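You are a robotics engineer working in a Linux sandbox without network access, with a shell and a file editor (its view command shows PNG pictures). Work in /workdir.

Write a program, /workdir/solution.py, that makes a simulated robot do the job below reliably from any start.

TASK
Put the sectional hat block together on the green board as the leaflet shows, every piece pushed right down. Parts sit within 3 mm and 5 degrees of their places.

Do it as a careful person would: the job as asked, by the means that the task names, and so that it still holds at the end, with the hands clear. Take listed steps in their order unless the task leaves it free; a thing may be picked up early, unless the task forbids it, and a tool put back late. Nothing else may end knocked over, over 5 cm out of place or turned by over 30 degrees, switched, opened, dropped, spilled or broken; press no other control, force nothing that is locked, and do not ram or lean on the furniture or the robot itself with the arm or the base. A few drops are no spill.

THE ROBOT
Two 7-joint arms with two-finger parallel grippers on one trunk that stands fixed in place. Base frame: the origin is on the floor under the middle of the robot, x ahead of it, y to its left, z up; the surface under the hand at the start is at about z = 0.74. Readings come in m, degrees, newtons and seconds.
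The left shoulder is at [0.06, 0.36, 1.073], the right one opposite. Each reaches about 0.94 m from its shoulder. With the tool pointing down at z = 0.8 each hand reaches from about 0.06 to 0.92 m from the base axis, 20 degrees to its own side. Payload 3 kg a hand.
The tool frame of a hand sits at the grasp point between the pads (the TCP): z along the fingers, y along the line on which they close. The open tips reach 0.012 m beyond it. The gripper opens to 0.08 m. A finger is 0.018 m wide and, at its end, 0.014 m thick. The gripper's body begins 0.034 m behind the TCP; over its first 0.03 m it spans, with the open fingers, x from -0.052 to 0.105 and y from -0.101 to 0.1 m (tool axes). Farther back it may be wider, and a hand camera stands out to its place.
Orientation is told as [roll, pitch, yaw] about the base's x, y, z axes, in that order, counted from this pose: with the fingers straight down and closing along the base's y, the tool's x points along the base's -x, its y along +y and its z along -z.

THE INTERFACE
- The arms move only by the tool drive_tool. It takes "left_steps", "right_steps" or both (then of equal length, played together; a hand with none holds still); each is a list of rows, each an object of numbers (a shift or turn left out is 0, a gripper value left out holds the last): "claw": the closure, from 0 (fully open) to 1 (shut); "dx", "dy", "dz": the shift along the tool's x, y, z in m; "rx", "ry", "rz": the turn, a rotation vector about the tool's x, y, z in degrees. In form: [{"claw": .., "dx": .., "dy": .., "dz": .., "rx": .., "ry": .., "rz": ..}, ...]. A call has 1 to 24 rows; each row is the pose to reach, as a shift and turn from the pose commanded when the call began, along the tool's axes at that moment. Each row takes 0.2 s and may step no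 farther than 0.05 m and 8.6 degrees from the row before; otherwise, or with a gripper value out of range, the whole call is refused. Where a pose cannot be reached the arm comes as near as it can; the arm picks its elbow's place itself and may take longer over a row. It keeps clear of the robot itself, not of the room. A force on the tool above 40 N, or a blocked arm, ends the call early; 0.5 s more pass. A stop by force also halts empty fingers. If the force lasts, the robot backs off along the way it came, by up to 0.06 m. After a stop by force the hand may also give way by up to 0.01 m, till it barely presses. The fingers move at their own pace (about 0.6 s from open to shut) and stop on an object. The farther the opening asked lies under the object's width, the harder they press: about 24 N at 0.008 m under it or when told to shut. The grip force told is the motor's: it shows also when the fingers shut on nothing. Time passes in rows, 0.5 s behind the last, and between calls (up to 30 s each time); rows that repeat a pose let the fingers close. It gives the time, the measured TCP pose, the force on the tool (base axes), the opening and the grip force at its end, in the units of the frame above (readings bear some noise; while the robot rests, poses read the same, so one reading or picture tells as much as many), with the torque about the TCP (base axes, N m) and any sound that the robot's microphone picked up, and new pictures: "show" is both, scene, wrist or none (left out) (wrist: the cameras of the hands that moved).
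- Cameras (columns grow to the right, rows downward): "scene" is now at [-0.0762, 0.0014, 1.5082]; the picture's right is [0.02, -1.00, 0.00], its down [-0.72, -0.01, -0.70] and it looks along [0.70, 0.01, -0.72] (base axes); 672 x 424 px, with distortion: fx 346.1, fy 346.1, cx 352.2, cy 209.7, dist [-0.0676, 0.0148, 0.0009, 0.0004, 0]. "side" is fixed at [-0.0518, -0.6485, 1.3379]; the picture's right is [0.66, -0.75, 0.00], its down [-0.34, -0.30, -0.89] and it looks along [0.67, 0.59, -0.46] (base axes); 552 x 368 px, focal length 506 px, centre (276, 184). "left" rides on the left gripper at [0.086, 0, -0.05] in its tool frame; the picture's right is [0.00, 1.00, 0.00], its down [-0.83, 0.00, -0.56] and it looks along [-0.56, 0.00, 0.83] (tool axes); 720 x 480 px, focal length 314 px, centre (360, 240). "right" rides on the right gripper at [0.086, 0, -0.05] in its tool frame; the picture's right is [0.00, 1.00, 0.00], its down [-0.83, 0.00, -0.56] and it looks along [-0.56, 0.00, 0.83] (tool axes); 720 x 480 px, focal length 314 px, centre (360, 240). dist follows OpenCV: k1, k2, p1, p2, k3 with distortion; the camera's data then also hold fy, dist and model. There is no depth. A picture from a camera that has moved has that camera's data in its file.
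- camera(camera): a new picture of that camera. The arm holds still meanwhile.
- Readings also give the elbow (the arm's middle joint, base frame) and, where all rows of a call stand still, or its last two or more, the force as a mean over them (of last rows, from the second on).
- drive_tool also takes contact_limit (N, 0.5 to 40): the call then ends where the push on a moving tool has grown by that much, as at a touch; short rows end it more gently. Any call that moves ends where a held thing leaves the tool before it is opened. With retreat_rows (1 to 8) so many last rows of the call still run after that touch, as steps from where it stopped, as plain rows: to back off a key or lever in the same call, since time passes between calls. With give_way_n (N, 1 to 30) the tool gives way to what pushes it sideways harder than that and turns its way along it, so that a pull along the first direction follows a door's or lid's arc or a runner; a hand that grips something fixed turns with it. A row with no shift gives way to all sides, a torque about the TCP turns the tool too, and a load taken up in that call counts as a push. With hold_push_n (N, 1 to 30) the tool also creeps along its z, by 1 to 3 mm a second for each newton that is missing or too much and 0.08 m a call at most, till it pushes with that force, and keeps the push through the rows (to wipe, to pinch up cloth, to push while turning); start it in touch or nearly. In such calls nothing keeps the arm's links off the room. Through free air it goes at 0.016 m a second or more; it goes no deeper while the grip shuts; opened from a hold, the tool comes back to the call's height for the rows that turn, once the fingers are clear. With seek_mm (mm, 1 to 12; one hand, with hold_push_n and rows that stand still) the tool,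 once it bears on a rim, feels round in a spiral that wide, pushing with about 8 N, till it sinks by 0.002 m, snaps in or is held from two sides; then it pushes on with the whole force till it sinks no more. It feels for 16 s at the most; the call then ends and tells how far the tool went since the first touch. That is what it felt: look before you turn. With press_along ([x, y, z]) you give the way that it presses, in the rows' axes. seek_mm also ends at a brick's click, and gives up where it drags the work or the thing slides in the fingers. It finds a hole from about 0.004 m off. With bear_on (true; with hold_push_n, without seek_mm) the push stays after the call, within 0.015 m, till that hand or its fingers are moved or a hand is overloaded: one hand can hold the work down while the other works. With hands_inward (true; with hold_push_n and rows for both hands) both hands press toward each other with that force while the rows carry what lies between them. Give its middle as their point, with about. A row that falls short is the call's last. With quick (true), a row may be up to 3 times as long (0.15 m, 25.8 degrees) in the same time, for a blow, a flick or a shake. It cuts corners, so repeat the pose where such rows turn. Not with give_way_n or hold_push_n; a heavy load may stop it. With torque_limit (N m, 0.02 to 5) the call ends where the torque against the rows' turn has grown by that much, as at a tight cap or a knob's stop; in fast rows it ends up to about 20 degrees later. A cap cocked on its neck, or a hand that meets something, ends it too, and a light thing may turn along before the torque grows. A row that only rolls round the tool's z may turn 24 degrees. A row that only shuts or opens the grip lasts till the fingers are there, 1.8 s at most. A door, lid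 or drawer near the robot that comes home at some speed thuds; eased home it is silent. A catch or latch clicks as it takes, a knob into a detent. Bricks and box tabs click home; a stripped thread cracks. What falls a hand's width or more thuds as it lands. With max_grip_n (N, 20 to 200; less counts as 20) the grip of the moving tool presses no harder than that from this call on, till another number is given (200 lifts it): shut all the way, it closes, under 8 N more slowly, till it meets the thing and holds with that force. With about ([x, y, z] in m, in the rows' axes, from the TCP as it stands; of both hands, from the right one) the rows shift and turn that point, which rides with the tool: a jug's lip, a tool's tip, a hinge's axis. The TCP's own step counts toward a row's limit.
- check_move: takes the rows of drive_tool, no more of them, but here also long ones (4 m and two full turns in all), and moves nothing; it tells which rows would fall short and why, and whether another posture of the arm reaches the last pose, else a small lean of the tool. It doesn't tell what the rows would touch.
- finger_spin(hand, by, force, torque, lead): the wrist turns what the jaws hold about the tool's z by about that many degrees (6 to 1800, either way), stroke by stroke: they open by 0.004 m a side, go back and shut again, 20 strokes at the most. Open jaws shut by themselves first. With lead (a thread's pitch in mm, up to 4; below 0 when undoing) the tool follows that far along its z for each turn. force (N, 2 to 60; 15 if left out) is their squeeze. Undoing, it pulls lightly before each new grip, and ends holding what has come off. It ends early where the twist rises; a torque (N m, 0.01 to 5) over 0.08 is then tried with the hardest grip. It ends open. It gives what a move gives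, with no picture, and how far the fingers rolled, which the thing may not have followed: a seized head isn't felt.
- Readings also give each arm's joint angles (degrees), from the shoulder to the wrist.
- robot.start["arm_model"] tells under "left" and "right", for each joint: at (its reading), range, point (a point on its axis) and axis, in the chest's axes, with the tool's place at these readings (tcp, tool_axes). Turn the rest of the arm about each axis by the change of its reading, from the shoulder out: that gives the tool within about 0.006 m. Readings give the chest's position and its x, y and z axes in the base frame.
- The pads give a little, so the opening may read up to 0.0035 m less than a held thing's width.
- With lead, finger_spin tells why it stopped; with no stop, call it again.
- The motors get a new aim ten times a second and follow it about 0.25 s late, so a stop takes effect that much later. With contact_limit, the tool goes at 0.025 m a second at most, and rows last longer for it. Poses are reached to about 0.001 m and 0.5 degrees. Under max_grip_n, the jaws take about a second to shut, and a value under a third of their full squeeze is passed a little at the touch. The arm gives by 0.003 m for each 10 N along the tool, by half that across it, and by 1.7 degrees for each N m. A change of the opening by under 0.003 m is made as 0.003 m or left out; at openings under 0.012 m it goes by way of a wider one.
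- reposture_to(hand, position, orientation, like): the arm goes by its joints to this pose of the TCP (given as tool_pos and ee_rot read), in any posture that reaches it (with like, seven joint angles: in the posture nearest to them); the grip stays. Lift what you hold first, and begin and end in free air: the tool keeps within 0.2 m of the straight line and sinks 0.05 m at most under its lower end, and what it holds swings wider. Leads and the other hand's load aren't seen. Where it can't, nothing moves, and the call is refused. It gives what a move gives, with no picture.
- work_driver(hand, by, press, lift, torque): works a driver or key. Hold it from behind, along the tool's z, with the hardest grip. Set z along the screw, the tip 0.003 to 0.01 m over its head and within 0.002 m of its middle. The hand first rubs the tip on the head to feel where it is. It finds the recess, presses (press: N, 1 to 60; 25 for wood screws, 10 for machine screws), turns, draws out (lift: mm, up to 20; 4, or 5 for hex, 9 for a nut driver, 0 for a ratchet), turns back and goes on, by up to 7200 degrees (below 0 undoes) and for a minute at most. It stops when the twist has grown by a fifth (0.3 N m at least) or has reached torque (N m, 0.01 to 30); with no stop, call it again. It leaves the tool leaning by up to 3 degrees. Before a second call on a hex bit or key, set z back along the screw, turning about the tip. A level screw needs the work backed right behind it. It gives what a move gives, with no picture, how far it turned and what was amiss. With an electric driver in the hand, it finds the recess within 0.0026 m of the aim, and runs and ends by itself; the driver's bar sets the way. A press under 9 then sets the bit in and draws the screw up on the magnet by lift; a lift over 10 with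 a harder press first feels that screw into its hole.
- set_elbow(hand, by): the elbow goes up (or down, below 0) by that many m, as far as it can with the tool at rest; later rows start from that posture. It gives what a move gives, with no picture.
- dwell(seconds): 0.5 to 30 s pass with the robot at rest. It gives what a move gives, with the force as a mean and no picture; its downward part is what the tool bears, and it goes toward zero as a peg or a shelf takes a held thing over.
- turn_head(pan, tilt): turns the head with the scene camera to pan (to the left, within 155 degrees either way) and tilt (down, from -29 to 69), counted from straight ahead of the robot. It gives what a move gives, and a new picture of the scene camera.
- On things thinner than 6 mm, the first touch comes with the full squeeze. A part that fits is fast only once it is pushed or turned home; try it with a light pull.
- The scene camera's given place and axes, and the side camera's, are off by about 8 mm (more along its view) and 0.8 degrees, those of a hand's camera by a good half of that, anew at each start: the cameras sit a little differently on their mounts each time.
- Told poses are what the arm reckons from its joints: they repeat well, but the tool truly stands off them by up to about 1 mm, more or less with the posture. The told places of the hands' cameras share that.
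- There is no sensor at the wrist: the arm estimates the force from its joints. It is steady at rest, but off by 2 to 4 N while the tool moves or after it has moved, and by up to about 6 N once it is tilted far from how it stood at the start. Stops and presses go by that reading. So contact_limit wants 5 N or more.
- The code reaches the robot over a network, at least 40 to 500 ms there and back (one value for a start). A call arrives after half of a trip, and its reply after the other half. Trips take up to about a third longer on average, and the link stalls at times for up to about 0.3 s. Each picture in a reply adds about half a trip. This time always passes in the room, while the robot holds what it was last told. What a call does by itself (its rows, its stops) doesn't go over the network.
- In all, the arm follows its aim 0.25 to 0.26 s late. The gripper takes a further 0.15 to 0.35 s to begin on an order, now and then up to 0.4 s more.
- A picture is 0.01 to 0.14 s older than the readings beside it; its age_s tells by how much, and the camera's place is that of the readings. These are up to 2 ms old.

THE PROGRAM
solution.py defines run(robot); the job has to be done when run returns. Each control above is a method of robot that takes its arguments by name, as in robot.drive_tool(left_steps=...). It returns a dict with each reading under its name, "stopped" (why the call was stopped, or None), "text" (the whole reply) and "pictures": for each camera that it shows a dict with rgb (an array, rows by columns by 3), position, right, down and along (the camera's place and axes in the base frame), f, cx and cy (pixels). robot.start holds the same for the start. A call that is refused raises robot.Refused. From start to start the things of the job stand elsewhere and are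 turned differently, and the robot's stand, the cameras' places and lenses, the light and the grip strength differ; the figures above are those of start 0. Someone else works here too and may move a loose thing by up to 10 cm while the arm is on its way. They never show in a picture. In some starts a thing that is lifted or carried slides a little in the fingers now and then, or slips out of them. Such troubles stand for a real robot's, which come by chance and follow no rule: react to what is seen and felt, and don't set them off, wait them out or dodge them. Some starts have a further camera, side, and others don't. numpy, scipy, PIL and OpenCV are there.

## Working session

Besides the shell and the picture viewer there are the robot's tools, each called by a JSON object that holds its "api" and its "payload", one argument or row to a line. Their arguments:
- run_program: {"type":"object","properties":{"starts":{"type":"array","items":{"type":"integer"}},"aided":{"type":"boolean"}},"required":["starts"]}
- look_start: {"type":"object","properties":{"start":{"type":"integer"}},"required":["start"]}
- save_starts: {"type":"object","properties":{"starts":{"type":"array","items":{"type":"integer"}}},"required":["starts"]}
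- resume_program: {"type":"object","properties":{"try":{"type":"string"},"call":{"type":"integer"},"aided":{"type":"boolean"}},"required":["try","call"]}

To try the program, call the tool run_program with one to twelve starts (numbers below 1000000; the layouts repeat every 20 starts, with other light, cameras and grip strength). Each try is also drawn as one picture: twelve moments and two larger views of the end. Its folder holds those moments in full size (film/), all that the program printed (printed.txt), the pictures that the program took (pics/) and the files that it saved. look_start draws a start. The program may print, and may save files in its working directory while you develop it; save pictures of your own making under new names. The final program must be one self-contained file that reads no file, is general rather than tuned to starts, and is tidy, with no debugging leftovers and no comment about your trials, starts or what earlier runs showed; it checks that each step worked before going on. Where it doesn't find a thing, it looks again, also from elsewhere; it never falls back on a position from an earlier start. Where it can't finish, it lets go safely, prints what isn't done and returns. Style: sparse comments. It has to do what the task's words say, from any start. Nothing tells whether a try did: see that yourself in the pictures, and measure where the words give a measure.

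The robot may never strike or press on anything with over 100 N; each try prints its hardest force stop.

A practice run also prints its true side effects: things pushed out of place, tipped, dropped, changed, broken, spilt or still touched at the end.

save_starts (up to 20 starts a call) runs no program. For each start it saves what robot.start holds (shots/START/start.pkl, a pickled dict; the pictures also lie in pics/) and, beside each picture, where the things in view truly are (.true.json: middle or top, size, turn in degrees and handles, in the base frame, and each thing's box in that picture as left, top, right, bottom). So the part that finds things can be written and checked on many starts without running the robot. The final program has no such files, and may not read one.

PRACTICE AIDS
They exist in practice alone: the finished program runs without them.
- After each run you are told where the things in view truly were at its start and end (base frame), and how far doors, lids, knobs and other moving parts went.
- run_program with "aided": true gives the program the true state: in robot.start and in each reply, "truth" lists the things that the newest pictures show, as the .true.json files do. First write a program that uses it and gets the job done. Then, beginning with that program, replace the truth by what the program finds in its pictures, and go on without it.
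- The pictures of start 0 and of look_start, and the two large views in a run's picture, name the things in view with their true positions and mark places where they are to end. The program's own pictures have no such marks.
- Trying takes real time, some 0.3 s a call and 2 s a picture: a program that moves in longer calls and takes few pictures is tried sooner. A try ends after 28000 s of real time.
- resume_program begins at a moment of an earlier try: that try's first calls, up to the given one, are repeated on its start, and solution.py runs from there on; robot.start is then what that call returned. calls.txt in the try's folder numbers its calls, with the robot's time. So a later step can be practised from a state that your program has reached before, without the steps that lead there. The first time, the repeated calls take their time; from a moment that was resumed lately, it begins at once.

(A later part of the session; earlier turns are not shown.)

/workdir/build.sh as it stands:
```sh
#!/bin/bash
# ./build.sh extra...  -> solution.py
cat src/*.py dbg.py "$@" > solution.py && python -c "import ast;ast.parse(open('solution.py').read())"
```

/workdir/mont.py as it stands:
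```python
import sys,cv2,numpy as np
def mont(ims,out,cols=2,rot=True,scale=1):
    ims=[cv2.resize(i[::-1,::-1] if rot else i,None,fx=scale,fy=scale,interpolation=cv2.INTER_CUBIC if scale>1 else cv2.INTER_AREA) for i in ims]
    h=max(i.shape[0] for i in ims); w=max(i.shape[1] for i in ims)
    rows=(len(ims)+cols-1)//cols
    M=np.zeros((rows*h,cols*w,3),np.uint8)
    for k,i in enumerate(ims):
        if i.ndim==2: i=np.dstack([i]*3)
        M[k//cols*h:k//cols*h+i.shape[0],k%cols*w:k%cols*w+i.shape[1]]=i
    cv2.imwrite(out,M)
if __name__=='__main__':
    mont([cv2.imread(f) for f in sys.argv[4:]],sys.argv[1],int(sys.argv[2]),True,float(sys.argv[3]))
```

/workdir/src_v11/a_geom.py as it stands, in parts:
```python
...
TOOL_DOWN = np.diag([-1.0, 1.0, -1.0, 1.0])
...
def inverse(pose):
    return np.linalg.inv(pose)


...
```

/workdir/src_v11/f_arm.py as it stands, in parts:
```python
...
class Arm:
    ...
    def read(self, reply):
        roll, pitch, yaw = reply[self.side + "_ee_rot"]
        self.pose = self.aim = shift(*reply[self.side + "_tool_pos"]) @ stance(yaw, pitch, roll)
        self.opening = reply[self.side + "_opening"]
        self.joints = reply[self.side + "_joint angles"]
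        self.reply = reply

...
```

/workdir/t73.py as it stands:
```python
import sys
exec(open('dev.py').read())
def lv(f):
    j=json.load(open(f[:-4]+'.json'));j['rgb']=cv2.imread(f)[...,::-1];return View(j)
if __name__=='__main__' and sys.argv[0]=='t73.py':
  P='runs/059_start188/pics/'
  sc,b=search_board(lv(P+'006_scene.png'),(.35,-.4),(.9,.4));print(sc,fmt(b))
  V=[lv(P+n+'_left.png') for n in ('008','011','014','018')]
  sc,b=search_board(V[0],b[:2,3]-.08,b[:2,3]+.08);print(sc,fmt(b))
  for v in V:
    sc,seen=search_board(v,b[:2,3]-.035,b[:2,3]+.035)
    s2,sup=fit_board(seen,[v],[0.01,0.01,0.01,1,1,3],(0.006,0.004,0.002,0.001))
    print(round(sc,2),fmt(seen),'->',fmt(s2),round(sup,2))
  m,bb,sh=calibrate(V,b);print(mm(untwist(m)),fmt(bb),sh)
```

{"api": "run_program", "payload": {
  "starts": [188,190,191,192,193,194,195,196,197,198,199]
}}

```text
start 188: the program ran to its end; ended at 2883 s after 1035 calls; force stops 1, the hardest at 49 N; side effects: none; picture: runs/060_start188/film.png
truly, at the start (base frame, m): long brim piece middle [0.577, 0.219, 0.752], turned 1.0 degrees; short brim piece middle [0.59, 0.3, 0.752], turned 90.0 degrees; crown end piece middle [0.557, -0.186, 0.777], turned 116.0 degrees; crown side piece middle [0.68, -0.204, 0.777], turned -101.0 degrees; sizing slip middle [0.486, -0.388, 0.782], turned -90.0 degrees; long brim piece middle [0.572, 0.394, 0.752], turned 2.0 degrees; short brim piece middle [0.489, 0.489, 0.752], turned 83.0 degrees; crown end piece middle [0.558, -0.289, 0.777], turned -89.0 degrees; crown side piece middle [0.63, -0.39, 0.777], turned -142.0 degrees; sizing slip middle [0.486, -0.424, 0.782], turned -90.0 degrees; crown wedge middle [0.68, -0.3, 0.777], turned -96.0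 degrees; leaflet middle [0.848, 0.184, 0.873], turned -90.0 degrees; slip holder middle [0.486, -0.406, 0.751], turned -90.0 degrees; grooved post middle [0.995, 0.155, 0.816], turned 0.0 degrees; gilt press button middle [0.67, 0.555, 0.747], turned -90.0 degrees
truly, at the end (base frame, m): long brim piece middle [0.506, 0.02, 0.77], turned 90.0 degrees; short brim piece middle [0.593, 0.117, 0.77], turned 90.0 degrees; crown end piece middle [0.592, -0.038, 0.795], turned -90.0 degrees; crown side piece middle [0.545, 0.019, 0.795], turned 90.0 degrees; sizing slip middle [0.594, 0.046, 0.795], turned 90.0 degrees; long brim piece middle [0.678, 0.02, 0.77], turned -90.0 degrees; short brim piece middle [0.592, -0.077, 0.77], turned -90.0 degrees; crown end piece middle [0.592, 0.08, 0.795], turned 90.0 degrees; crown side piece middle [0.639, 0.019, 0.795], turned -90.0 degrees; sizing slip middle [0.409, 0.454, 0.743], turned 46.0 degrees; crown wedge middle [0.592, 0.019, 0.795], turned -90.0 degrees; yellow felt flower middle [0.505, 0.58, 0.746], turned -67.0 degrees; red felt flower middle [0.505, 0.665, 0.746], turned -90.0 degrees; blue felt flower middle [0.59, 0.58, 0.746], turned -21.0 degrees; pink felt flower middle [0.59, 0.665, 0.746], turned -44.0 degrees; gilt press button middle [0.67, 0.555, 0.747], turned -90.0 degrees
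Looking again: the crown side piece slipped out of the fingers.
Looking again: the crown wedge slipped out of the fingers.
Looking again: the crown wedge slipped out of the fingers.
Looking again: the sizing slip slipped out of the fingers.
Looking again: the right hand did not get through: stopped in row 1 (right hand): the force on the tool passed its limit at 49 N (the readings are from after the stop); the commanded pose is now the measured one.
Looking again: the sizing slip slipped out of the fingers.
Looking again: the sizing slip slipped out of the fingers.
Looking again: the sizing slip slipped out of the fingers.
Looking again: a crown wedge is nowhere to be seen.
Looking again: a crown wedge is nowhere to be seen.
Stopped: a crown wedge is nowhere to be seen.
Not in place: crown wedge, sizing slip.

start 190: the program ran to its end; ended at 886 s after 423 calls; force stops 0; side effects: none; picture: runs/060_start190/film.png
truly, at the start (base frame, m): long brim piece middle [0.648, 0.064, 0.752], turned 1.0 degrees; short brim piece middle [0.64, 0.15, 0.752], turned 90.0 degrees; crown end piece middle [0.533, -0.335, 0.777], turned -80.0 degrees; crown side piece middle [0.719, -0.349, 0.777], turned -103.0 degrees; sizing slip middle [0.502, -0.526, 0.782], turned -68.0 degrees; long brim piece middle [0.609, 0.243, 0.752], turned 2.0 degrees; short brim piece middle [0.586, 0.334, 0.752], turned -88.0 degrees; crown end piece middle [0.629, -0.427, 0.777], turned -86.0 degrees; crown side piece middle [0.68, -0.507, 0.777], turned -69.0 degrees; sizing slip middle [0.515, -0.559, 0.782], turned -68.0 degrees; crown wedge middle [0.716, -0.596, 0.777], turned 87.0 degrees; slip holder middle [0.509, -0.542, 0.751], turned -68.0 degrees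; leaflet middle [0.888, 0.031, 0.873], turned -91.0 degrees
truly, at the end (base frame, m): long brim piece middle [0.556, -0.13, 0.77], turned 90.0 degrees; short brim piece middle [0.643, -0.227, 0.77], turned -90.0 degrees; crown end piece middle [0.642, -0.189, 0.795], turned -90.0 degrees; crown side piece middle [0.595, -0.13, 0.795], turned 90.0 degrees; sizing slip middle [0.644, -0.103, 0.795], turned 89.0 degrees; long brim piece middle [0.728, -0.13, 0.77], turned -90.0 degrees; short brim piece middle [0.642, -0.033, 0.77], turned 90.0 degrees; crown end piece middle [0.642, -0.07, 0.795], turned 90.0 degrees; crown side piece middle [0.689, -0.13, 0.795], turned -90.0 degrees; sizing slip middle [0.64, -0.156, 0.795], turned -90.0 degrees; crown wedge middle [0.642, -0.13, 0.795], turned 90.0 degrees; slip holder middle [0.509, -0.542, 0.751], turned -68.0 degrees; red felt flower middle [0.555, 0.515, 0.746], turned -90.0 degrees; yellow felt flower middle [0.555, 0.43, 0.746], turned -67.0 degrees; pink felt flower middle [0.64, 0.515, 0.746], turned -44.0 degrees; blue felt flower middle [0.64, 0.43, 0.746], turned -21.0 degrees
truly, parts that move: iron heat dial turns from 0 (shut) to 270 (open) degrees: 0 at the start, 0 to 0 on the way, 0 at the end
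Looking again: the crown wedge sits askew in the fingers.
The hat block is together.

start 191: the program ran to its end; ended at 740 s after 396 calls; force stops 0; side effects: none; picture: runs/060_start191/film.png
truly, at the start (base frame, m): long brim piece middle [0.69, 0.17, 0.752], turned 0.0 degrees; short brim piece middle [0.69, 0.25, 0.752], turned 90.0 degrees; crown end piece middle [0.642, -0.231, 0.777], turned -86.0 degrees; crown side piece middle [0.777, -0.264, 0.777], turned -93.0 degrees; sizing slip middle [0.621, -0.417, 0.782], turned -82.0 degrees; long brim piece middle [0.69, 0.33, 0.752], turned 0.0 degrees; short brim piece middle [0.631, 0.414, 0.752], turned 91.0 degrees; crown end piece middle [0.498, -0.334, 0.777], turned 86.0 degrees; crown side piece middle [0.708, -0.338, 0.777], turned -155.0 degrees; sizing slip middle [0.626, -0.452, 0.782], turned -82.0 degrees; crown wedge middle [0.655, -0.521, 0.777], turned 146.0 degrees; slip holder middle [0.624, -0.434, 0.751], turned -82.0 degrees; leaflet middle [0.927, 0.193, 0.873], turned -85.0 degrees
truly, at the end (base frame, m): long brim piece middle [0.606, -0.03, 0.77], turned 90.0 degrees; short brim piece middle [0.692, -0.128, 0.77], turned -90.0 degrees; crown end piece middle [0.692, -0.089, 0.795], turned -90.0 degrees; crown side piece middle [0.645, -0.03, 0.795], turned 90.0 degrees; sizing slip middle [0.692, -0.057, 0.795], turned -90.0 degrees; long brim piece middle [0.778, -0.03, 0.77], turned -90.0 degrees; short brim piece middle [0.692, 0.067, 0.77], turned 90.0 degrees; crown end piece middle [0.692, 0.029, 0.795], turned 90.0 degrees; crown side piece middle [0.739, -0.029, 0.795], turned -90.0 degrees; sizing slip middle [0.69, -0.004,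 0.795], turned 90.0 degrees; crown wedge middle [0.692, -0.03, 0.795], turned -90.0 degrees; yellow felt flower middle [0.605, 0.53, 0.746], turned -67.0 degrees; slip holder middle [0.624, -0.434, 0.751], turned -82.0 degrees; red felt flower middle [0.605, 0.615, 0.746], turned -90.0 degrees; blue felt flower middle [0.69, 0.53, 0.746], turned -21.0 degrees; pink felt flower middle [0.69, 0.615, 0.746], turned -44.0 degrees
The hat block is together.

start 192: the program ran to its end; ended at 763 s after 399 calls; force stops 0; side effects: none; picture: runs/060_start192/film.png
truly, at the start (base frame, m): long brim piece middle [0.727, 0.216, 0.752], turned 0.0 degrees; short brim piece middle [0.69, 0.3, 0.752], turned 90.0 degrees; crown end piece middle [0.616, -0.178, 0.777], turned -98.0 degrees; crown side piece middle [0.766, -0.197, 0.777], turned -120.0 degrees; sizing slip middle [0.622, -0.356, 0.782], turned -73.0 degrees; long brim piece middle [0.675, 0.386, 0.752], turned -4.0 degrees; short brim piece middle [0.731, 0.49, 0.752], turned 94.0 degrees; crown end piece middle [0.587, -0.281, 0.777], turned -92.0 degrees; crown side piece middle [0.759, -0.332, 0.777], turned -64.0 degrees; sizing slip middle [0.632, -0.391, 0.782], turned -73.0 degrees; crown wedge middle [0.774, -0.417, 0.777], turned 118.0 degrees; slip holder middle [0.627, -0.373, 0.751], turned -73.0 degrees; leaflet middle [0.941, 0.228, 0.873], turned -87.0 degrees
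truly, at the end (base frame, m): long brim piece middle [0.606, 0.02, 0.77], turned 90.0 degrees; short brim piece middle [0.692, -0.077, 0.77], turned -89.0 degrees; crown end piece middle [0.692, -0.04, 0.795], turned -90.0 degrees; crown side piece middle [0.739, 0.02, 0.795], turned -90.0 degrees; sizing slip middle [0.692, -0.007, 0.795], turned -90.0 degrees; long brim piece middle [0.777, 0.02, 0.77], turned -90.0 degrees; short brim piece middle [0.692, 0.117, 0.77], turned 90.0 degrees; crown end piece middle [0.692, 0.078, 0.795], turned 90.0 degrees; crown side piece middle [0.645, 0.02, 0.795], turned 90.0 degrees; sizing slip middle [0.692, 0.046, 0.795], turned 90.0 degrees; crown wedge middle [0.692, 0.02, 0.795], turned -90.0 degrees; yellow felt flower middle [0.605, 0.58, 0.746], turned -67.0 degrees; slip holder middle [0.627, -0.373, 0.751], turned -73.0 degrees; red felt flower middle [0.605, 0.665, 0.746], turned -90.0 degrees; blue felt flower middle [0.69, 0.58, 0.746], turned -21.0 degrees
truly, parts that move: iron heat dial turns from 0 (shut) to 270 (open) degrees: 0 at the start, 0 to 0 on the way, 0 at the end
Looking again: the long brim piece is no longer in its place.
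The hat block is together.

start 193: the program ran to its end; ended at 716 s after 387 calls; force stops 0; side effects: none; picture: runs/060_start193/film.png
truly, at the start (base frame, m): long brim piece middle [0.647, 0.214, 0.752], turned 4.0 degrees; short brim piece middle [0.69, 0.3, 0.752], turned 90.0 degrees; crown end piece middle [0.61, -0.18, 0.777], turned -89.0 degrees; crown side piece middle [0.771, -0.182, 0.777], turned -59.0 degrees; sizing slip middle [0.66, -0.376, 0.782], turned -117.0 degrees; long brim piece middle [0.69, 0.38, 0.752], turned 0.0 degrees; short brim piece middle [0.651, 0.478, 0.752], turned 81.0 degrees; crown end piece middle [0.625, -0.263, 0.777], turned 85.0 degrees; crown side piece middle [0.782, -0.423, 0.777], turned -15.0 degrees; sizing slip middle [0.644, -0.408, 0.782], turned -117.0 degrees; crown wedge middle [0.775, -0.275, 0.777], turned 26.0 degrees; slip holder middle [0.652, -0.392, 0.751], turned -117.0 degrees; leaflet middle [0.926, -0.27, 0.873], turned 90.0 degrees; leaflet middle [0.936, 0.214, 0.873], turned -88.0 degrees
truly, at the end (base frame, m): long brim piece middle [0.606, 0.02, 0.77], turned 90.0 degrees; short brim piece middle [0.692, -0.078, 0.77], turned -90.0 degrees; crown end piece middle [0.692, 0.079, 0.795], turned 90.0 degrees; crown side piece middle [0.739, 0.02, 0.795], turned -90.0 degrees; sizing slip middle [0.69, 0.046, 0.795], turned 90.0 degrees; long brim piece middle [0.778, 0.02, 0.77], turned -90.0 degrees; short brim piece middle [0.692, 0.117, 0.77], turned 90.0 degrees; crown end piece middle [0.693, -0.039, 0.795], turned -90.0 degrees; crown side piece middle [0.645, 0.02, 0.795], turned 90.0 degrees; sizing slip middle [0.694, -0.006, 0.795],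 turned -90.0 degrees; crown wedge middle [0.692, 0.02, 0.795], turned -90.0 degrees; yellow felt flower middle [0.605, 0.58, 0.746], turned -67.0 degrees; slip holder middle [0.652, -0.392, 0.751], turned -117.0 degrees; red felt flower middle [0.605, 0.665, 0.746], turned -90.0 degrees; blue felt flower middle [0.69, 0.58, 0.746], turned -21.0 degrees
truly, parts that move: iron heat dial turns from 0 (shut) to 270 (open) degrees: 0 at the start, 0 to 0 on the way, 0 at the end
The hat block is together.

start 194: the program ran to its end; ended at 785 s after 384 calls; force stops 0; side effects: none; picture: runs/060_start194/film.png
truly, at the start (base frame, m): long brim piece middle [0.571, 0.11, 0.752], turned 0.0 degrees; short brim piece middle [0.59, 0.2, 0.752], turned 90.0 degrees; crown end piece middle [0.538, -0.292, 0.777], turned -98.0 degrees; crown side piece middle [0.662, -0.263, 0.777], turned -88.0 degrees; sizing slip middle [0.435, -0.483, 0.782], turned -101.0 degrees; long brim piece middle [0.59, 0.28, 0.752], turned 0.0 degrees; short brim piece middle [0.553, 0.381, 0.752], turned -83.0 degrees; crown end piece middle [0.52, -0.401, 0.777], turned -91.0 degrees; crown side piece middle [0.588, -0.472, 0.777], turned -92.0 degrees; sizing slip middle [0.428, -0.518, 0.782], turned -101.0 degrees; crown wedge middle [0.644, -0.396, 0.777], turned 36.0 degrees; slip holder middle [0.431, -0.501, 0.751], turned -101.0 degrees; leaflet middle [0.847, 0.079, 0.873], turned -91.0 degrees
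truly, at the end (base frame, m): long brim piece middle [0.506, -0.08, 0.77], turned 90.0 degrees; short brim piece middle [0.592, -0.177, 0.77], turned -90.0 degrees; crown end piece middle [0.592, -0.139, 0.795], turned -90.0 degrees; crown side piece middle [0.545, -0.081, 0.795], turned 90.0 degrees; sizing slip middle [0.594, -0.054, 0.795], turned 90.0 degrees; long brim piece middle [0.678, -0.08, 0.77], turned -90.0 degrees; short brim piece middle [0.592, 0.017, 0.77], turned 90.0 degrees; crown end piece middle [0.591, -0.021, 0.795], turned 90.0 degrees; crown side piece middle [0.639, -0.081, 0.795], turned -90.0 degrees; sizing slip middle [0.593, -0.107, 0.795], turned -90.0 degrees; crown wedge middle [0.593, -0.08, 0.795], turned 90.0 degrees; slip holder middle [0.431, -0.501, 0.751], turned -101.0 degrees; yellow felt flower middle [0.505, 0.48, 0.746], turned -67.0 degrees; red felt flower middle [0.505, 0.565, 0.746], turned -90.0 degrees; blue felt flower middle [0.59, 0.48, 0.746], turned -21.0 degrees; pink felt flower middle [0.59, 0.565, 0.746], turned -44.0 degrees
The hat block is together.

start 195: the program ran to its end; ended at 846 s after 450 calls; force stops 1, the hardest at 40 N; side effects: none; picture: runs/060_start195/film.png
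truly, at the start (base frame, m): long brim piece middle [0.733, 0.213, 0.752], turned -2.0 degrees; short brim piece middle [0.74, 0.3, 0.752], turned 90.0 degrees; crown end piece middle [0.639, -0.178, 0.777], turned -111.0 degrees; crown side piece middle [0.789, -0.177, 0.777], turned -71.0 degrees; sizing slip middle [0.715, -0.402, 0.782], turned -67.0 degrees; long brim piece middle [0.74, 0.38, 0.752], turned 0.0 degrees; short brim piece middle [0.637, 0.478, 0.752], turned 81.0 degrees; crown end piece middle [0.64, -0.287, 0.777], turned -91.0 degrees; crown side piece middle [0.825, -0.355, 0.777], turned -90.0 degrees; sizing slip middle [0.729, -0.435, 0.782], turned -67.0 degrees; crown wedge middle [0.757, -0.287, 0.777], turned -73.0 degrees; slip holder middle [0.722, -0.418, 0.751], turned -67.0 degrees
truly, at the end (base frame, m): long brim piece middle [0.656, 0.02, 0.77], turned 90.0 degrees; short brim piece middle [0.742, -0.077, 0.77], turned -90.0 degrees; crown end piece middle [0.741, 0.078, 0.795], turned 90.0 degrees; crown side piece middle [0.695, 0.02, 0.795], turned 90.0 degrees; sizing slip middle [0.74, 0.046, 0.795], turned 90.0 degrees; long brim piece middle [0.828, 0.02, 0.77], turned -90.0 degrees; short brim piece middle [0.743, 0.117, 0.77], turned 90.0 degrees; crown end piece middle [0.742, -0.04, 0.795], turned -90.0 degrees; crown side piece middle [0.789, 0.02, 0.795], turned -90.0 degrees; sizing slip middle [0.74, -0.007, 0.795], turned -90.0 degrees; crown wedge middle [0.742, 0.02, 0.795], turned 90.0 degrees; yellow felt flower middle [0.655, 0.58, 0.746], turned -67.0 degrees; red felt flower middle [0.655, 0.665, 0.746], turned -90.0 degrees
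truly, parts that move: iron heat dial turns from 0 (shut) to 270 (open) degrees: 0 at the start, 0 to 0 on the way, 0 at the end
Looking again: the long brim piece slipped out of the fingers.
Looking again: the crown end piece slipped out of the fingers.
The hat block is together.

start 196: the program ran to its end; ended at 803 s after 425 calls; force stops 0; side effects: none; picture: runs/060_start196/film.png
truly, at the start (base frame, m): long brim piece middle [0.604, 0.111, 0.752], turned 1.0 degrees; short brim piece middle [0.59, 0.2, 0.752], turned 90.0 degrees; crown end piece middle [0.491, -0.292, 0.777], turned -97.0 degrees; crown side piece middle [0.672, -0.328, 0.777], turned -110.0 degrees; sizing slip middle [0.461, -0.442, 0.782], turned -88.0 degrees; long brim piece middle [0.594, 0.296, 0.752], turned 3.0 degrees; short brim piece middle [0.63, 0.389, 0.752], turned 87.0 degrees; crown end piece middle [0.522, -0.382, 0.777], turned -90.0 degrees; crown side piece middle [0.607, -0.496, 0.777], turned -110.0 degrees; sizing slip middle [0.462, -0.478, 0.782], turned -88.0 degrees; crown wedge middle [0.433, -0.553, 0.777], turned 3.0 degrees; leaflet middle [0.826, 0.122, 0.873], turned -88.0 degrees; slip holder middle [0.462, -0.46, 0.751], turned -88.0 degrees; grooved post middle [0.995, 0.055, 0.816], turned 0.0 degrees
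truly, at the end (base frame, m): long brim piece middle [0.506, -0.08, 0.77], turned 90.0 degrees; short brim piece middle [0.592, -0.177, 0.77], turned -90.0 degrees; crown end piece middle [0.592, -0.139, 0.795], turned -90.0 degrees; crown side piece middle [0.545, -0.081, 0.795], turned 90.0 degrees; sizing slip middle [0.59, -0.107, 0.795], turned -90.0 degrees; long brim piece middle [0.678, -0.08, 0.77], turned -90.0 degrees; short brim piece middle [0.592, 0.017, 0.77], turned 90.0 degrees; crown end piece middle [0.592, -0.02, 0.795], turned 90.0 degrees; crown side piece middle [0.639, -0.081, 0.795], turned -90.0 degrees; sizing slip middle [0.59, -0.054, 0.795], turned 90.0 degrees; crown wedge middle [0.592, -0.081, 0.795], turned 90.0 degrees; slip holder middle [0.462, -0.46, 0.751], turned -88.0 degrees; yellow felt flower middle [0.505, 0.48, 0.746], turned -67.0 degrees; red felt flower middle [0.505, 0.565, 0.746], turned -90.0 degrees; blue felt flower middle [0.59, 0.48, 0.746], turned -21.0 degrees; pink felt flower middle [0.59, 0.565, 0.746], turned -44.0 degrees
Looking again: the short brim piece is no longer in its place.
The hat block is together.

start 197: the program ran to its end; ended at 897 s after 441 calls; force stops 0; side effects: none; picture: runs/060_start197/film.png
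truly, at the start (base frame, m): long brim piece middle [0.686, 0.167, 0.752], turned 2.0 degrees; short brim piece middle [0.69, 0.25, 0.752], turned 90.0 degrees; crown end piece middle [0.597, -0.239, 0.777], turned -99.0 degrees; crown side piece middle [0.724, -0.246, 0.777], turned -73.0 degrees; sizing slip middle [0.64, -0.412, 0.782], turned -90.0 degrees; long brim piece middle [0.69, 0.33, 0.752], turned 0.0 degrees; short brim piece middle [0.668, 0.425, 0.752], turned 81.0 degrees; crown end piece middle [0.624, -0.337, 0.777], turned -99.0 degrees; crown side piece middle [0.768, -0.398, 0.777], turned -87.0 degrees; sizing slip middle [0.64, -0.448, 0.782], turned -90.0 degrees; crown wedge middle [0.505, -0.486, 0.777], turned 72.0 degrees; slip holder middle [0.64, -0.43, 0.751], turned -90.0 degrees; leaflet middle [0.925, 0.193, 0.873], turned -86.0 degrees
truly, at the end (base frame, m): long brim piece middle [0.606, -0.03, 0.77], turned 90.0 degrees; short brim piece middle [0.692, -0.127, 0.77], turned -90.0 degrees; crown end piece middle [0.692, -0.09, 0.795], turned -90.0 degrees; crown side piece middle [0.739, -0.03, 0.795], turned -90.0 degrees; sizing slip middle [0.69, -0.004, 0.795], turned 90.0 degrees; long brim piece middle [0.778, -0.03, 0.77], turned -90.0 degrees; short brim piece middle [0.692, 0.067, 0.77], turned 90.0 degrees; crown end piece middle [0.691, 0.029, 0.795], turned 90.0 degrees; crown side piece middle [0.645, -0.03, 0.795], turned 90.0 degrees; sizing slip middle [0.692, -0.056, 0.795], turned -90.0 degrees; crown wedge middle [0.693, -0.03, 0.795], turned -90.0 degrees; yellow felt flower middle [0.605, 0.53, 0.746], turned -67.0 degrees; red felt flower middle [0.605, 0.615, 0.746], turned -90.0 degrees; slip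 holder middle [0.64, -0.43, 0.751], turned -90.0 degrees; blue felt flower middle [0.69, 0.53, 0.746], turned -21.0 degrees; pink felt flower middle [0.69, 0.615, 0.746], turned -44.0 degrees
Looking again: the long brim piece is no longer in its place.
The hat block is together.

start 198: the program ran to its end; ended at 728 s after 374 calls; force stops 0; side effects: none; picture: runs/060_start198/film.png
truly, at the start (base frame, m): long brim piece middle [0.612, 0.213, 0.752], turned -1.0 degrees; short brim piece middle [0.64, 0.3, 0.752], turned 90.0 degrees; crown end piece middle [0.567, -0.187, 0.777], turned -77.0 degrees; crown side piece middle [0.704, -0.228, 0.777], turned -68.0 degrees; sizing slip middle [0.527, -0.394, 0.782], turned -62.0 degrees; long brim piece middle [0.568, 0.397, 0.752], turned 1.0 degrees; short brim piece middle [0.602, 0.485, 0.752], turned 90.0 degrees; crown end piece middle [0.578, -0.296, 0.777], turned -85.0 degrees; crown side piece middle [0.716, -0.331, 0.777], turned -177.0 degrees; sizing slip middle [0.544, -0.426, 0.782], turned -62.0 degrees; crown wedge middle [0.714, -0.442, 0.777], turned -118.0 degrees; slip holder middle [0.536, -0.41, 0.751], turned -62.0 degrees; leaflet middle [0.887, 0.214, 0.873], turned -87.0 degrees; leaflet middle [0.876, -0.27, 0.873], turned 90.0 degrees
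truly, at the end (base frame, m): long brim piece middle [0.556, 0.02, 0.77], turned 90.0 degrees; short brim piece middle [0.642, -0.078, 0.77], turned -90.0 degrees; crown end piece middle [0.643, -0.039, 0.795], turned -90.0 degrees; crown side piece middle [0.595, 0.02, 0.795], turned 90.0 degrees; sizing slip middle [0.644, 0.047, 0.795], turned 90.0 degrees; long brim piece middle [0.728, 0.02, 0.77], turned -90.0 degrees; short brim piece middle [0.642, 0.117, 0.77], turned 90.0 degrees; crown end piece middle [0.642, 0.08, 0.795], turned 90.0 degrees; crown side piece middle [0.689, 0.021, 0.795], turned -90.0 degrees; sizing slip middle [0.641, -0.006, 0.795], turned -90.0 degrees; crown wedge middle [0.642, 0.02, 0.795], turned -90.0 degrees; slip holder middle [0.536, -0.41, 0.751], turned -61.0 degrees; yellow felt flower middle [0.555, 0.58, 0.746], turned -67.0 degrees; red felt flower middle [0.555, 0.665, 0.746], turned -90.0 degrees; blue felt flower middle [0.64, 0.58, 0.746], turned -21.0 degrees; pink felt flower middle [0.64, 0.665, 0.746], turned -44.0 degrees
truly, parts that move: iron heat dial turns from 0 (shut) to 270 (open) degrees: 0 at the start, 0 to 0 on the way, 0 at the end
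The hat block is together.

start 199: the program ran to its end; ended at 850 s after 396 calls; force stops 0; side effects: none; picture: runs/060_start199/film.png
truly, at the start (base frame, m): long brim piece middle [0.698, 0.113, 0.752], turned -1.0 degrees; short brim piece middle [0.69, 0.2, 0.752], turned 90.0 degrees; crown end piece middle [0.52, -0.275, 0.777], turned -103.0 degrees; crown side piece middle [0.694, -0.338, 0.777], turned -96.0 degrees; sizing slip middle [0.615, -0.468, 0.782], turned -82.0 degrees; long brim piece middle [0.69, 0.28, 0.752], turned 0.0 degrees; short brim piece middle [0.592, 0.382, 0.752], turned 103.0 degrees; crown end piece middle [0.571, -0.384, 0.777], turned -100.0 degrees; crown side piece middle [0.665, -0.576, 0.777], turned -76.0 degrees; sizing slip middle [0.62, -0.504, 0.782], turned -82.0 degrees; crown wedge middle [0.792, -0.325, 0.777], turned 93.0 degrees; slip holder middle [0.618, -0.486, 0.751], turned -82.0 degrees; leaflet middle [0.95, 0.118, 0.873], turned -90.0 degrees
truly, at the end (base frame, m): long brim piece middle [0.606, -0.08, 0.77], turned 90.0 degrees; short brim piece middle [0.692, 0.018, 0.77], turned 90.0 degrees; crown end piece middle [0.692, -0.139, 0.795], turned -90.0 degrees; crown side piece middle [0.739, -0.081, 0.795], turned -90.0 degrees; sizing slip middle [0.694, -0.054, 0.795], turned 90.0 degrees; long brim piece middle [0.778, -0.08, 0.77], turned -90.0 degrees; short brim piece middle [0.692, -0.177, 0.77], turned -90.0 degrees; crown end piece middle [0.692, -0.021, 0.795], turned 90.0 degrees; crown side piece middle [0.645, -0.081, 0.795], turned 90.0 degrees; sizing slip middle [0.691, -0.107, 0.795], turned -90.0 degrees; crown wedge middle [0.692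, -0.08, 0.795], turned 90.0 degrees; yellow felt flower middle [0.605, 0.48, 0.746], turned -67.0 degrees; slip holder middle [0.618, -0.486, 0.751], turned -82.0 degrees; red felt flower middle [0.605, 0.565, 0.746], turned -90.0 degrees; blue felt flower middle [0.69, 0.48, 0.746], turned -21.0 degrees; pink felt flower middle [0.69, 0.565, 0.746], turned -44.0 degrees
Looking again: the short brim piece is no longer in its place.
The hat block is together.
```

View /workdir/runs/060_start188/film.png

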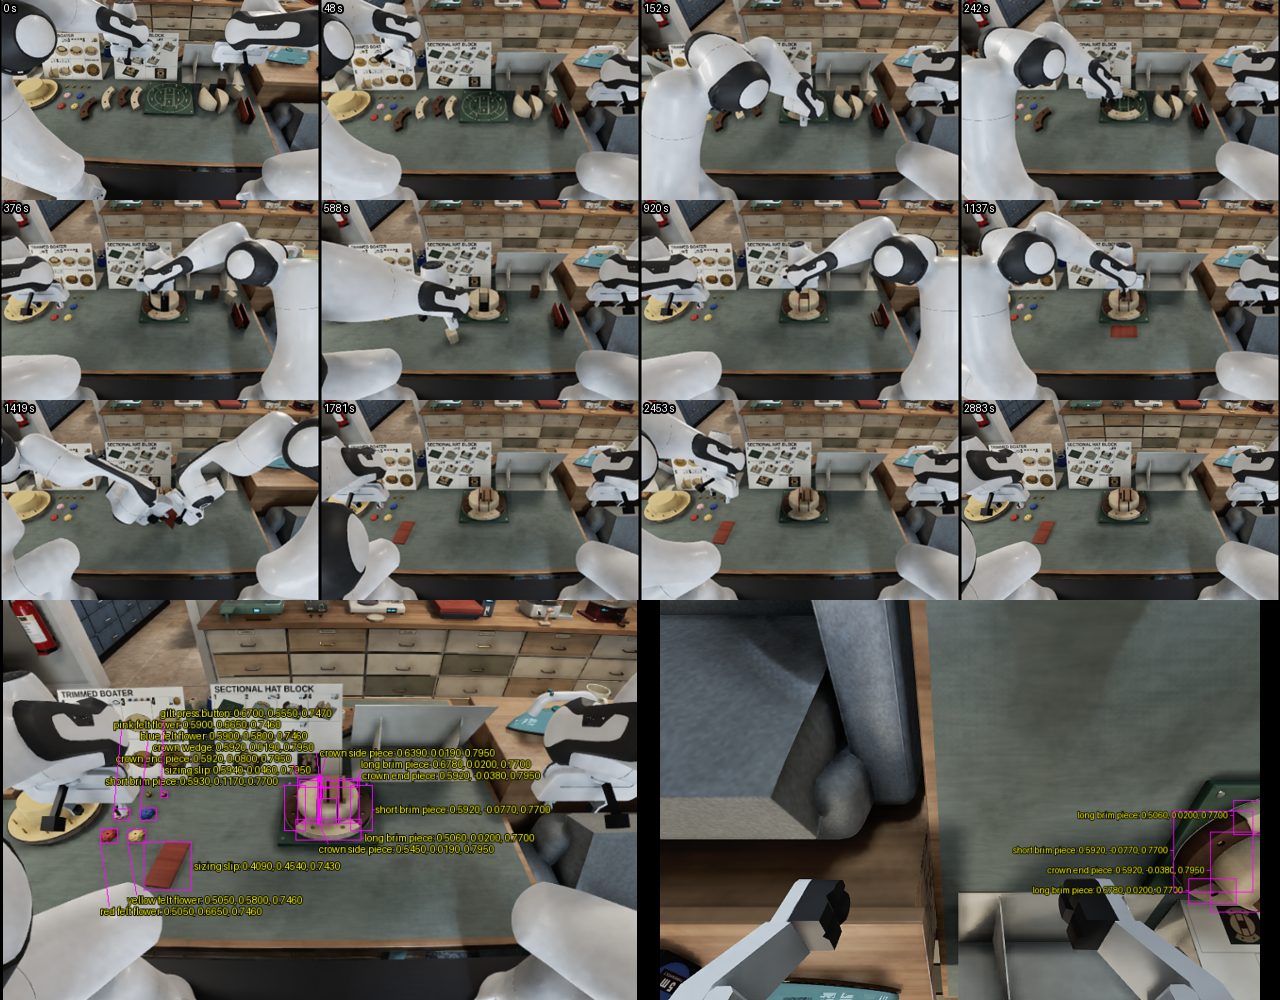

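```bash
cd /workdir && sed -n 1,3p runs/060_start188/calls.txt | cut -c1-200; grep -n -i "stop\|left the\|dwell" runs/060_start188/calls.txt | cut -c1-140 | head -40; ./build.sh aid.py
```

```text
1 1.1 s drive_tool
2 4.8 s drive_tool
3 5.7 s drive_tool
345:345 656.9 s dwell
383:383 764.7 s dwell
568:568 1224.0 s dwell
598:598 1307.3 s dwell
```

```bash
cd /workdir && awk '$2>915 && $2<1140 && $4=="camera"{printf "%s@%s ",$1,$2}' runs/060_start188/calls.txt; echo; ls runs/060_start188/pics | grep png | sort -n | awk -F_ '$1>440 && $1<600{printf "%s ",$0}'; ls runs/060_start188/film; tail -3 runs/060_start188/pics/000_right.json | cut -c1-200
```

```text
454@926.4 458@939.0 462@947.9 464@950.0 469@956.6 472@961.7 474@965.6 476@969.3 478@972.8 480@977.5 483@1010.1 487@1019.1 489@1021.2 494@1027.9 499@1042.5 501@1047.0 509@1064.2 516@1079.4 518@1082.9 520@1086.6 522@1090.1 524@1094.8 526@1128.5 
443_right.png 446_right.png 448_right.png 453_right.png 458_right.png 469_right.png 472_left.png 476_right.png 479_right.png 484_right.png 489_left.png 491_right.png 505_right.png 509_left.png 513_right.png 515_right.png 520_right.png 523_right.png 525_right.png 528_right.png 530_right.png 532_right.png 535_left.png 539_right.png 542_right.png 547_right.png 552_left.png 554_right.png 562_right.png 570_left.png 572_left.png 574_left.png 576_left.png 578_left.png 580_left.png 588_left.png 590_left.png 598_left.png 00_0s.png
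01_48s.png
02_152s.png
03_242s.png
04_376s.png
05_588s.png
06_920s.png
07_1137s.png
08_1419s.png
09_1781s.png
10_2453s.png
11_2883s.png
{"position": [0.3774, -0.244, 1.1351], "right": [-0.0017, 1.0, -0.0007], "down": [0.8275, 0.0018, 0.5615], "along": [0.5615, 0.0004, -0.8275], "f": 313.5, "cx": 360.0, "cy": 240.0, "age_s": 0.016}
```

```bash
cd /workdir && P=runs/060_start188/pics; python mont.py tmp/m.png 3 0.62 $P/479_right.png $P/484_right.png $P/489_left.png $P/491_right.png $P/505_right.png $P/509_left.png $P/513_right.png $P/515_right.png $P/520_right.png $P/523_right.png $P/525_right.png $P/528_right.png
```

```text
(no output)
```

View /workdir/tmp/m.png

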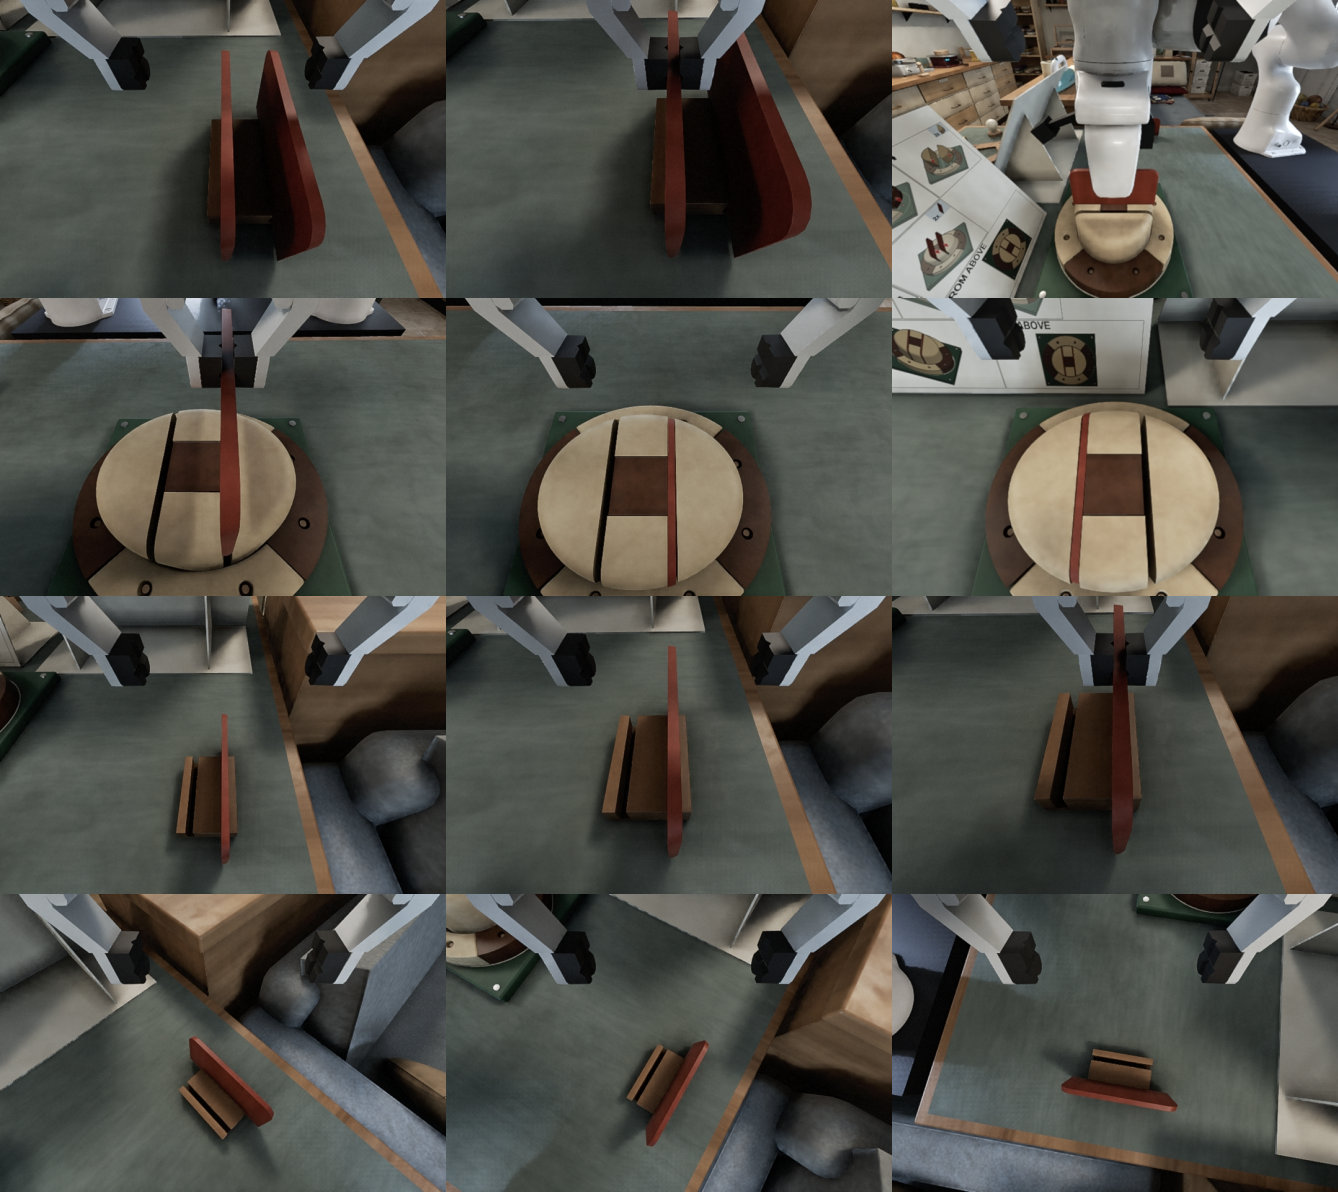

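```bash
cd /workdir && P=runs/060_start188/pics; python mont.py tmp/m.png 3 0.6 $P/539_right.png $P/542_right.png $P/547_right.png $P/552_left.png $P/554_right.png $P/562_right.png $P/570_left.png $P/572_left.png $P/578_left.png; sed -n '492,530p' runs/060_start188/calls.txt | awk '{printf "%s:%s:%s ",$1,$2,substr($4,1,3)}'
```

```text
492:1026.1:dri 493:1027.7:dri 494:1027.9:cam 495:1030.2:dri 496:1034.2:dri 497:1038.2:dri 498:1042.2:dri 499:1042.5:cam 500:1046.7:dri 501:1047.0:cam 502:1048.8:dri 503:1050.9:dri 504:1052.0:dri 505:1053.1:dri 506:1054.5:dri 507:1059.2:dri 508:1063.7:dri 509:1064.2:cam 510:1065.5:dri 511:1067.3:dri 512:1068.8:dri 513:1069.9:dri 514:1074.7:dri 515:1079.1:dri 516:1079.4:cam 517:1082.7:dri 518:1082.9:cam 519:1086.4:dri 520:1086.6:cam 521:1089.9:dri 522:1090.1:cam 523:1094.6:dri 524:1094.8:cam 525:1128.3:dri 526:1128.5:cam 527:1130.4:dri 528:1132.3:dri 529:1134.1:dri 530:1137.0:dri 
```

View /workdir/tmp/m.png

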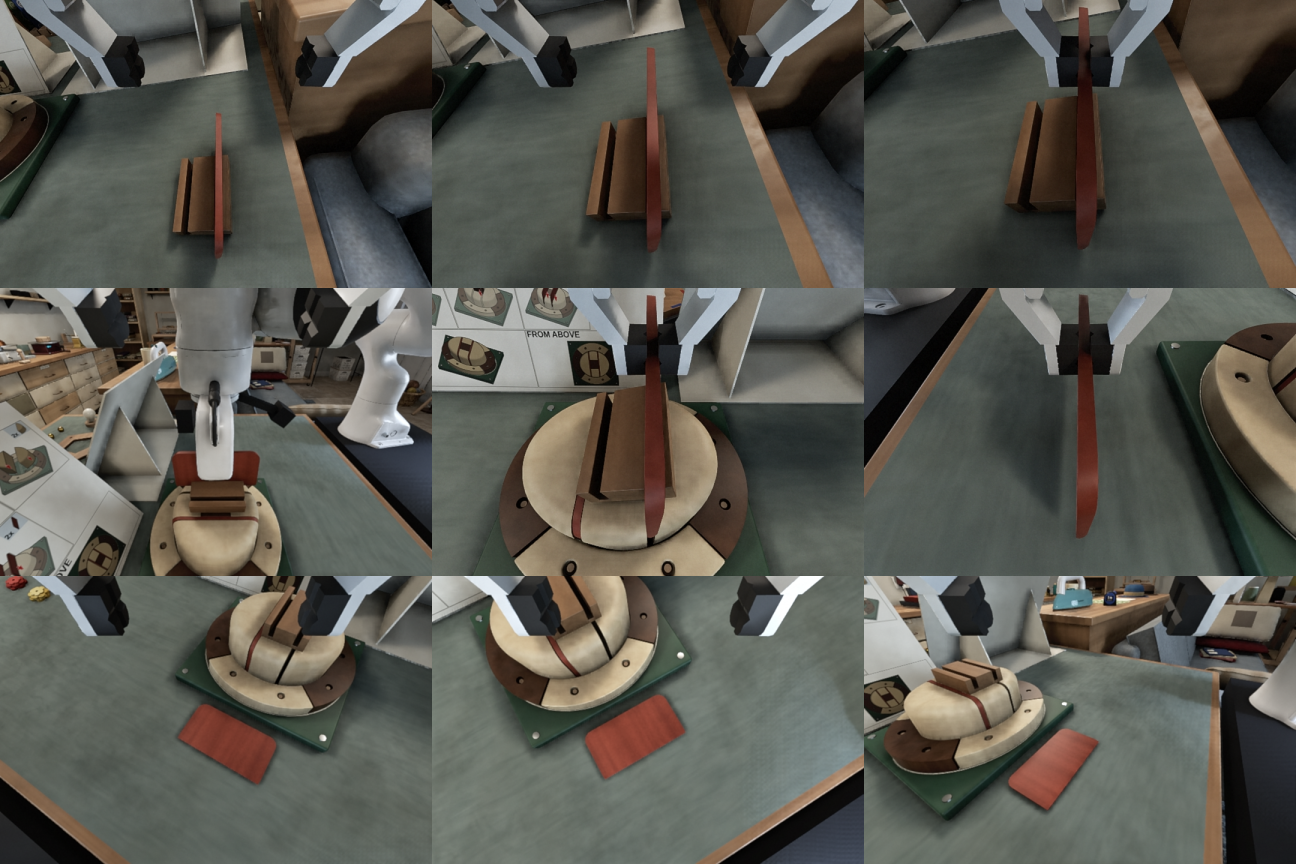

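```bash
cd /workdir
grep -A9 "TROUBLE the sizing slip slipped" runs/0[2-5]*/log.txt | grep "found sizing" | awk '$7+0>743.5 || $8+0>743.5' | grep -v "tilt .* -\?\(8\|9\)[0-9]\." | cut -c6-130 | head -20
cat > t76.py <<'EOF'
import sys
exec(open('t73.py').read().split("if __name__")[0])
P='runs/060_start188/pics/'
s=pickle.load(open('shots/0/start.pkl','rb'))
j=json.load(open(P+'000_right.json'))
cam=np.eye(4);cam[:3,3]=[.086,0,-.05];cam[:3,:3]=np.column_stack([[0,1,0],[-.8275,0,-.5615],[-.5615,0,.8275]])
for n in ('484','520','547','554'):
    t=lv(P+n+'_right.png').told@inverse(cam);print(n,fmt(t@TOOL_DOWN))
EOF
python t76.py
cat > solution.py <<'EOF'
def run(robot):
    r=robot.camera(camera='right')
    for t in r['truth']:
        if 'slip' in t['name']: print(t)
EOF
```

```text
032_start111/log.txt-[378]   found sizing slip (574.9 -88.6 789.1) yaw -131.4 tilt 59.7 -67.8 0.78 none
043_start132/log.txt-[603]   found sizing slip (569.6 -23.1 787.2) yaw -128.6 tilt 57.8 -69.2 0.82 none
043_start136/log.txt-[489]   found sizing slip (477.3 -271.9 748.4) yaw 67.7 tilt 8.5 77.6 0.66 none
053_start169/log.txt-[583]   found sizing slip (652.7 -411.5 744.4) yaw -60.8 tilt 0.0 -9.4 0.76 none
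053_start179/log.txt-[450]   found sizing slip (691.7 -171.3 781.5) yaw -90.2 tilt 0.0 0.1 0.69 none
484 (485.9 -388.1 821.7) yaw 0.1 tilt 0.2 -0.0
520 (485.9 -423.7 820.8) yaw -0.2 tilt 0.1 0.1
547 (488.0 -434.5 819.1) yaw 0.1 tilt 9.3 -0.1
554 (592.1 -6.4 926.2) yaw 0.3 tilt -0.4 0.2
```

{"api": "resume_program", "payload": {
  "try": "060_start188",
  "call": 529,
  "aided": true
}}

```text
start 188: the program ran to its end; ended at 1135 s after 1 calls; force stops 1, the hardest at 49 N; side effects: none; picture: runs/061_start188/film.png
truly, at the start (base frame, m): long brim piece middle [0.577, 0.219, 0.752], turned 1.0 degrees; short brim piece middle [0.59, 0.3, 0.752], turned 90.0 degrees; crown end piece middle [0.557, -0.186, 0.777], turned 116.0 degrees; crown side piece middle [0.68, -0.204, 0.777], turned -101.0 degrees; sizing slip middle [0.486, -0.388, 0.782], turned -90.0 degrees; long brim piece middle [0.572, 0.394, 0.752], turned 2.0 degrees; short brim piece middle [0.489, 0.489, 0.752], turned 83.0 degrees; crown end piece middle [0.558, -0.289, 0.777], turned -89.0 degrees; crown side piece middle [0.63, -0.39, 0.777], turned -142.0 degrees; sizing slip middle [0.486, -0.424, 0.782], turned -90.0 degrees; crown wedge middle [0.68, -0.3, 0.777], turned -96.0 degrees; leaflet middle [0.848, 0.184, 0.873], turned -90.0 degrees; slip holder middle [0.486, -0.406, 0.751], turned -90.0 degrees; grooved post middle [0.995, 0.155, 0.816], turned 0.0 degrees; gilt press button middle [0.67, 0.555, 0.747], turned -90.0 degrees
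truly, at the end (base frame, m): long brim piece middle [0.506, 0.02, 0.77], turned 90.0 degrees; short brim piece middle [0.593, 0.117, 0.77], turned 90.0 degrees; crown end piece middle [0.592, -0.038, 0.795], turned -90.0 degrees; crown side piece middle [0.545, 0.019, 0.795], turned 90.0 degrees; sizing slip middle [0.594, 0.046, 0.795], turned 90.0 degrees; long brim piece middle [0.678, 0.02, 0.77], turned -90.0 degrees; short brim piece middle [0.592, -0.077, 0.77], turned -90.0 degrees; crown end piece middle [0.592, 0.08, 0.795], turned 90.0 degrees; crown side piece middle [0.639, 0.019, 0.795], turned -90.0 degrees; sizing slip middle [0.412, 0.019, 0.743], turned 21.0 degrees; crown wedge middle [0.592, 0.019, 0.795], turned -90.0 degrees; slip holder middle [0.59, 0.012, 0.844], turned -90.0 degrees; leaflet middle [0.848, 0.184, 0.873], turned -90.0 degrees; leaflet middle [0.826, -0.27, 0.873], turned 90.0 degrees; grooved post middle [0.995, 0.155, 0.816], turned 0.0 degrees
{'name': 'sizing slip', 'centre': [0.594, 0.046, 0.795], 'size': [0.006, 0.143, 0.075], 'yaw': 90.0, 'tilt': 0, 'foot_top_z': [0.758, 0.833]}
{'name': 'sizing slip', 'centre': [0.412, 0.019, 0.743], 'size': [0.006, 0.143, 0.075], 'yaw': 21.0, 'tilt': 90, 'foot_top_z': [0.74, 0.746]}
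{'name': 'slip holder', 'centre': [0.59, 0.012, 0.844], 'size': [0.062, 0.09, 0.022], 'yaw': -90.0, 'tilt': 0, 'foot_top_z': [0.833, 0.855]}
```

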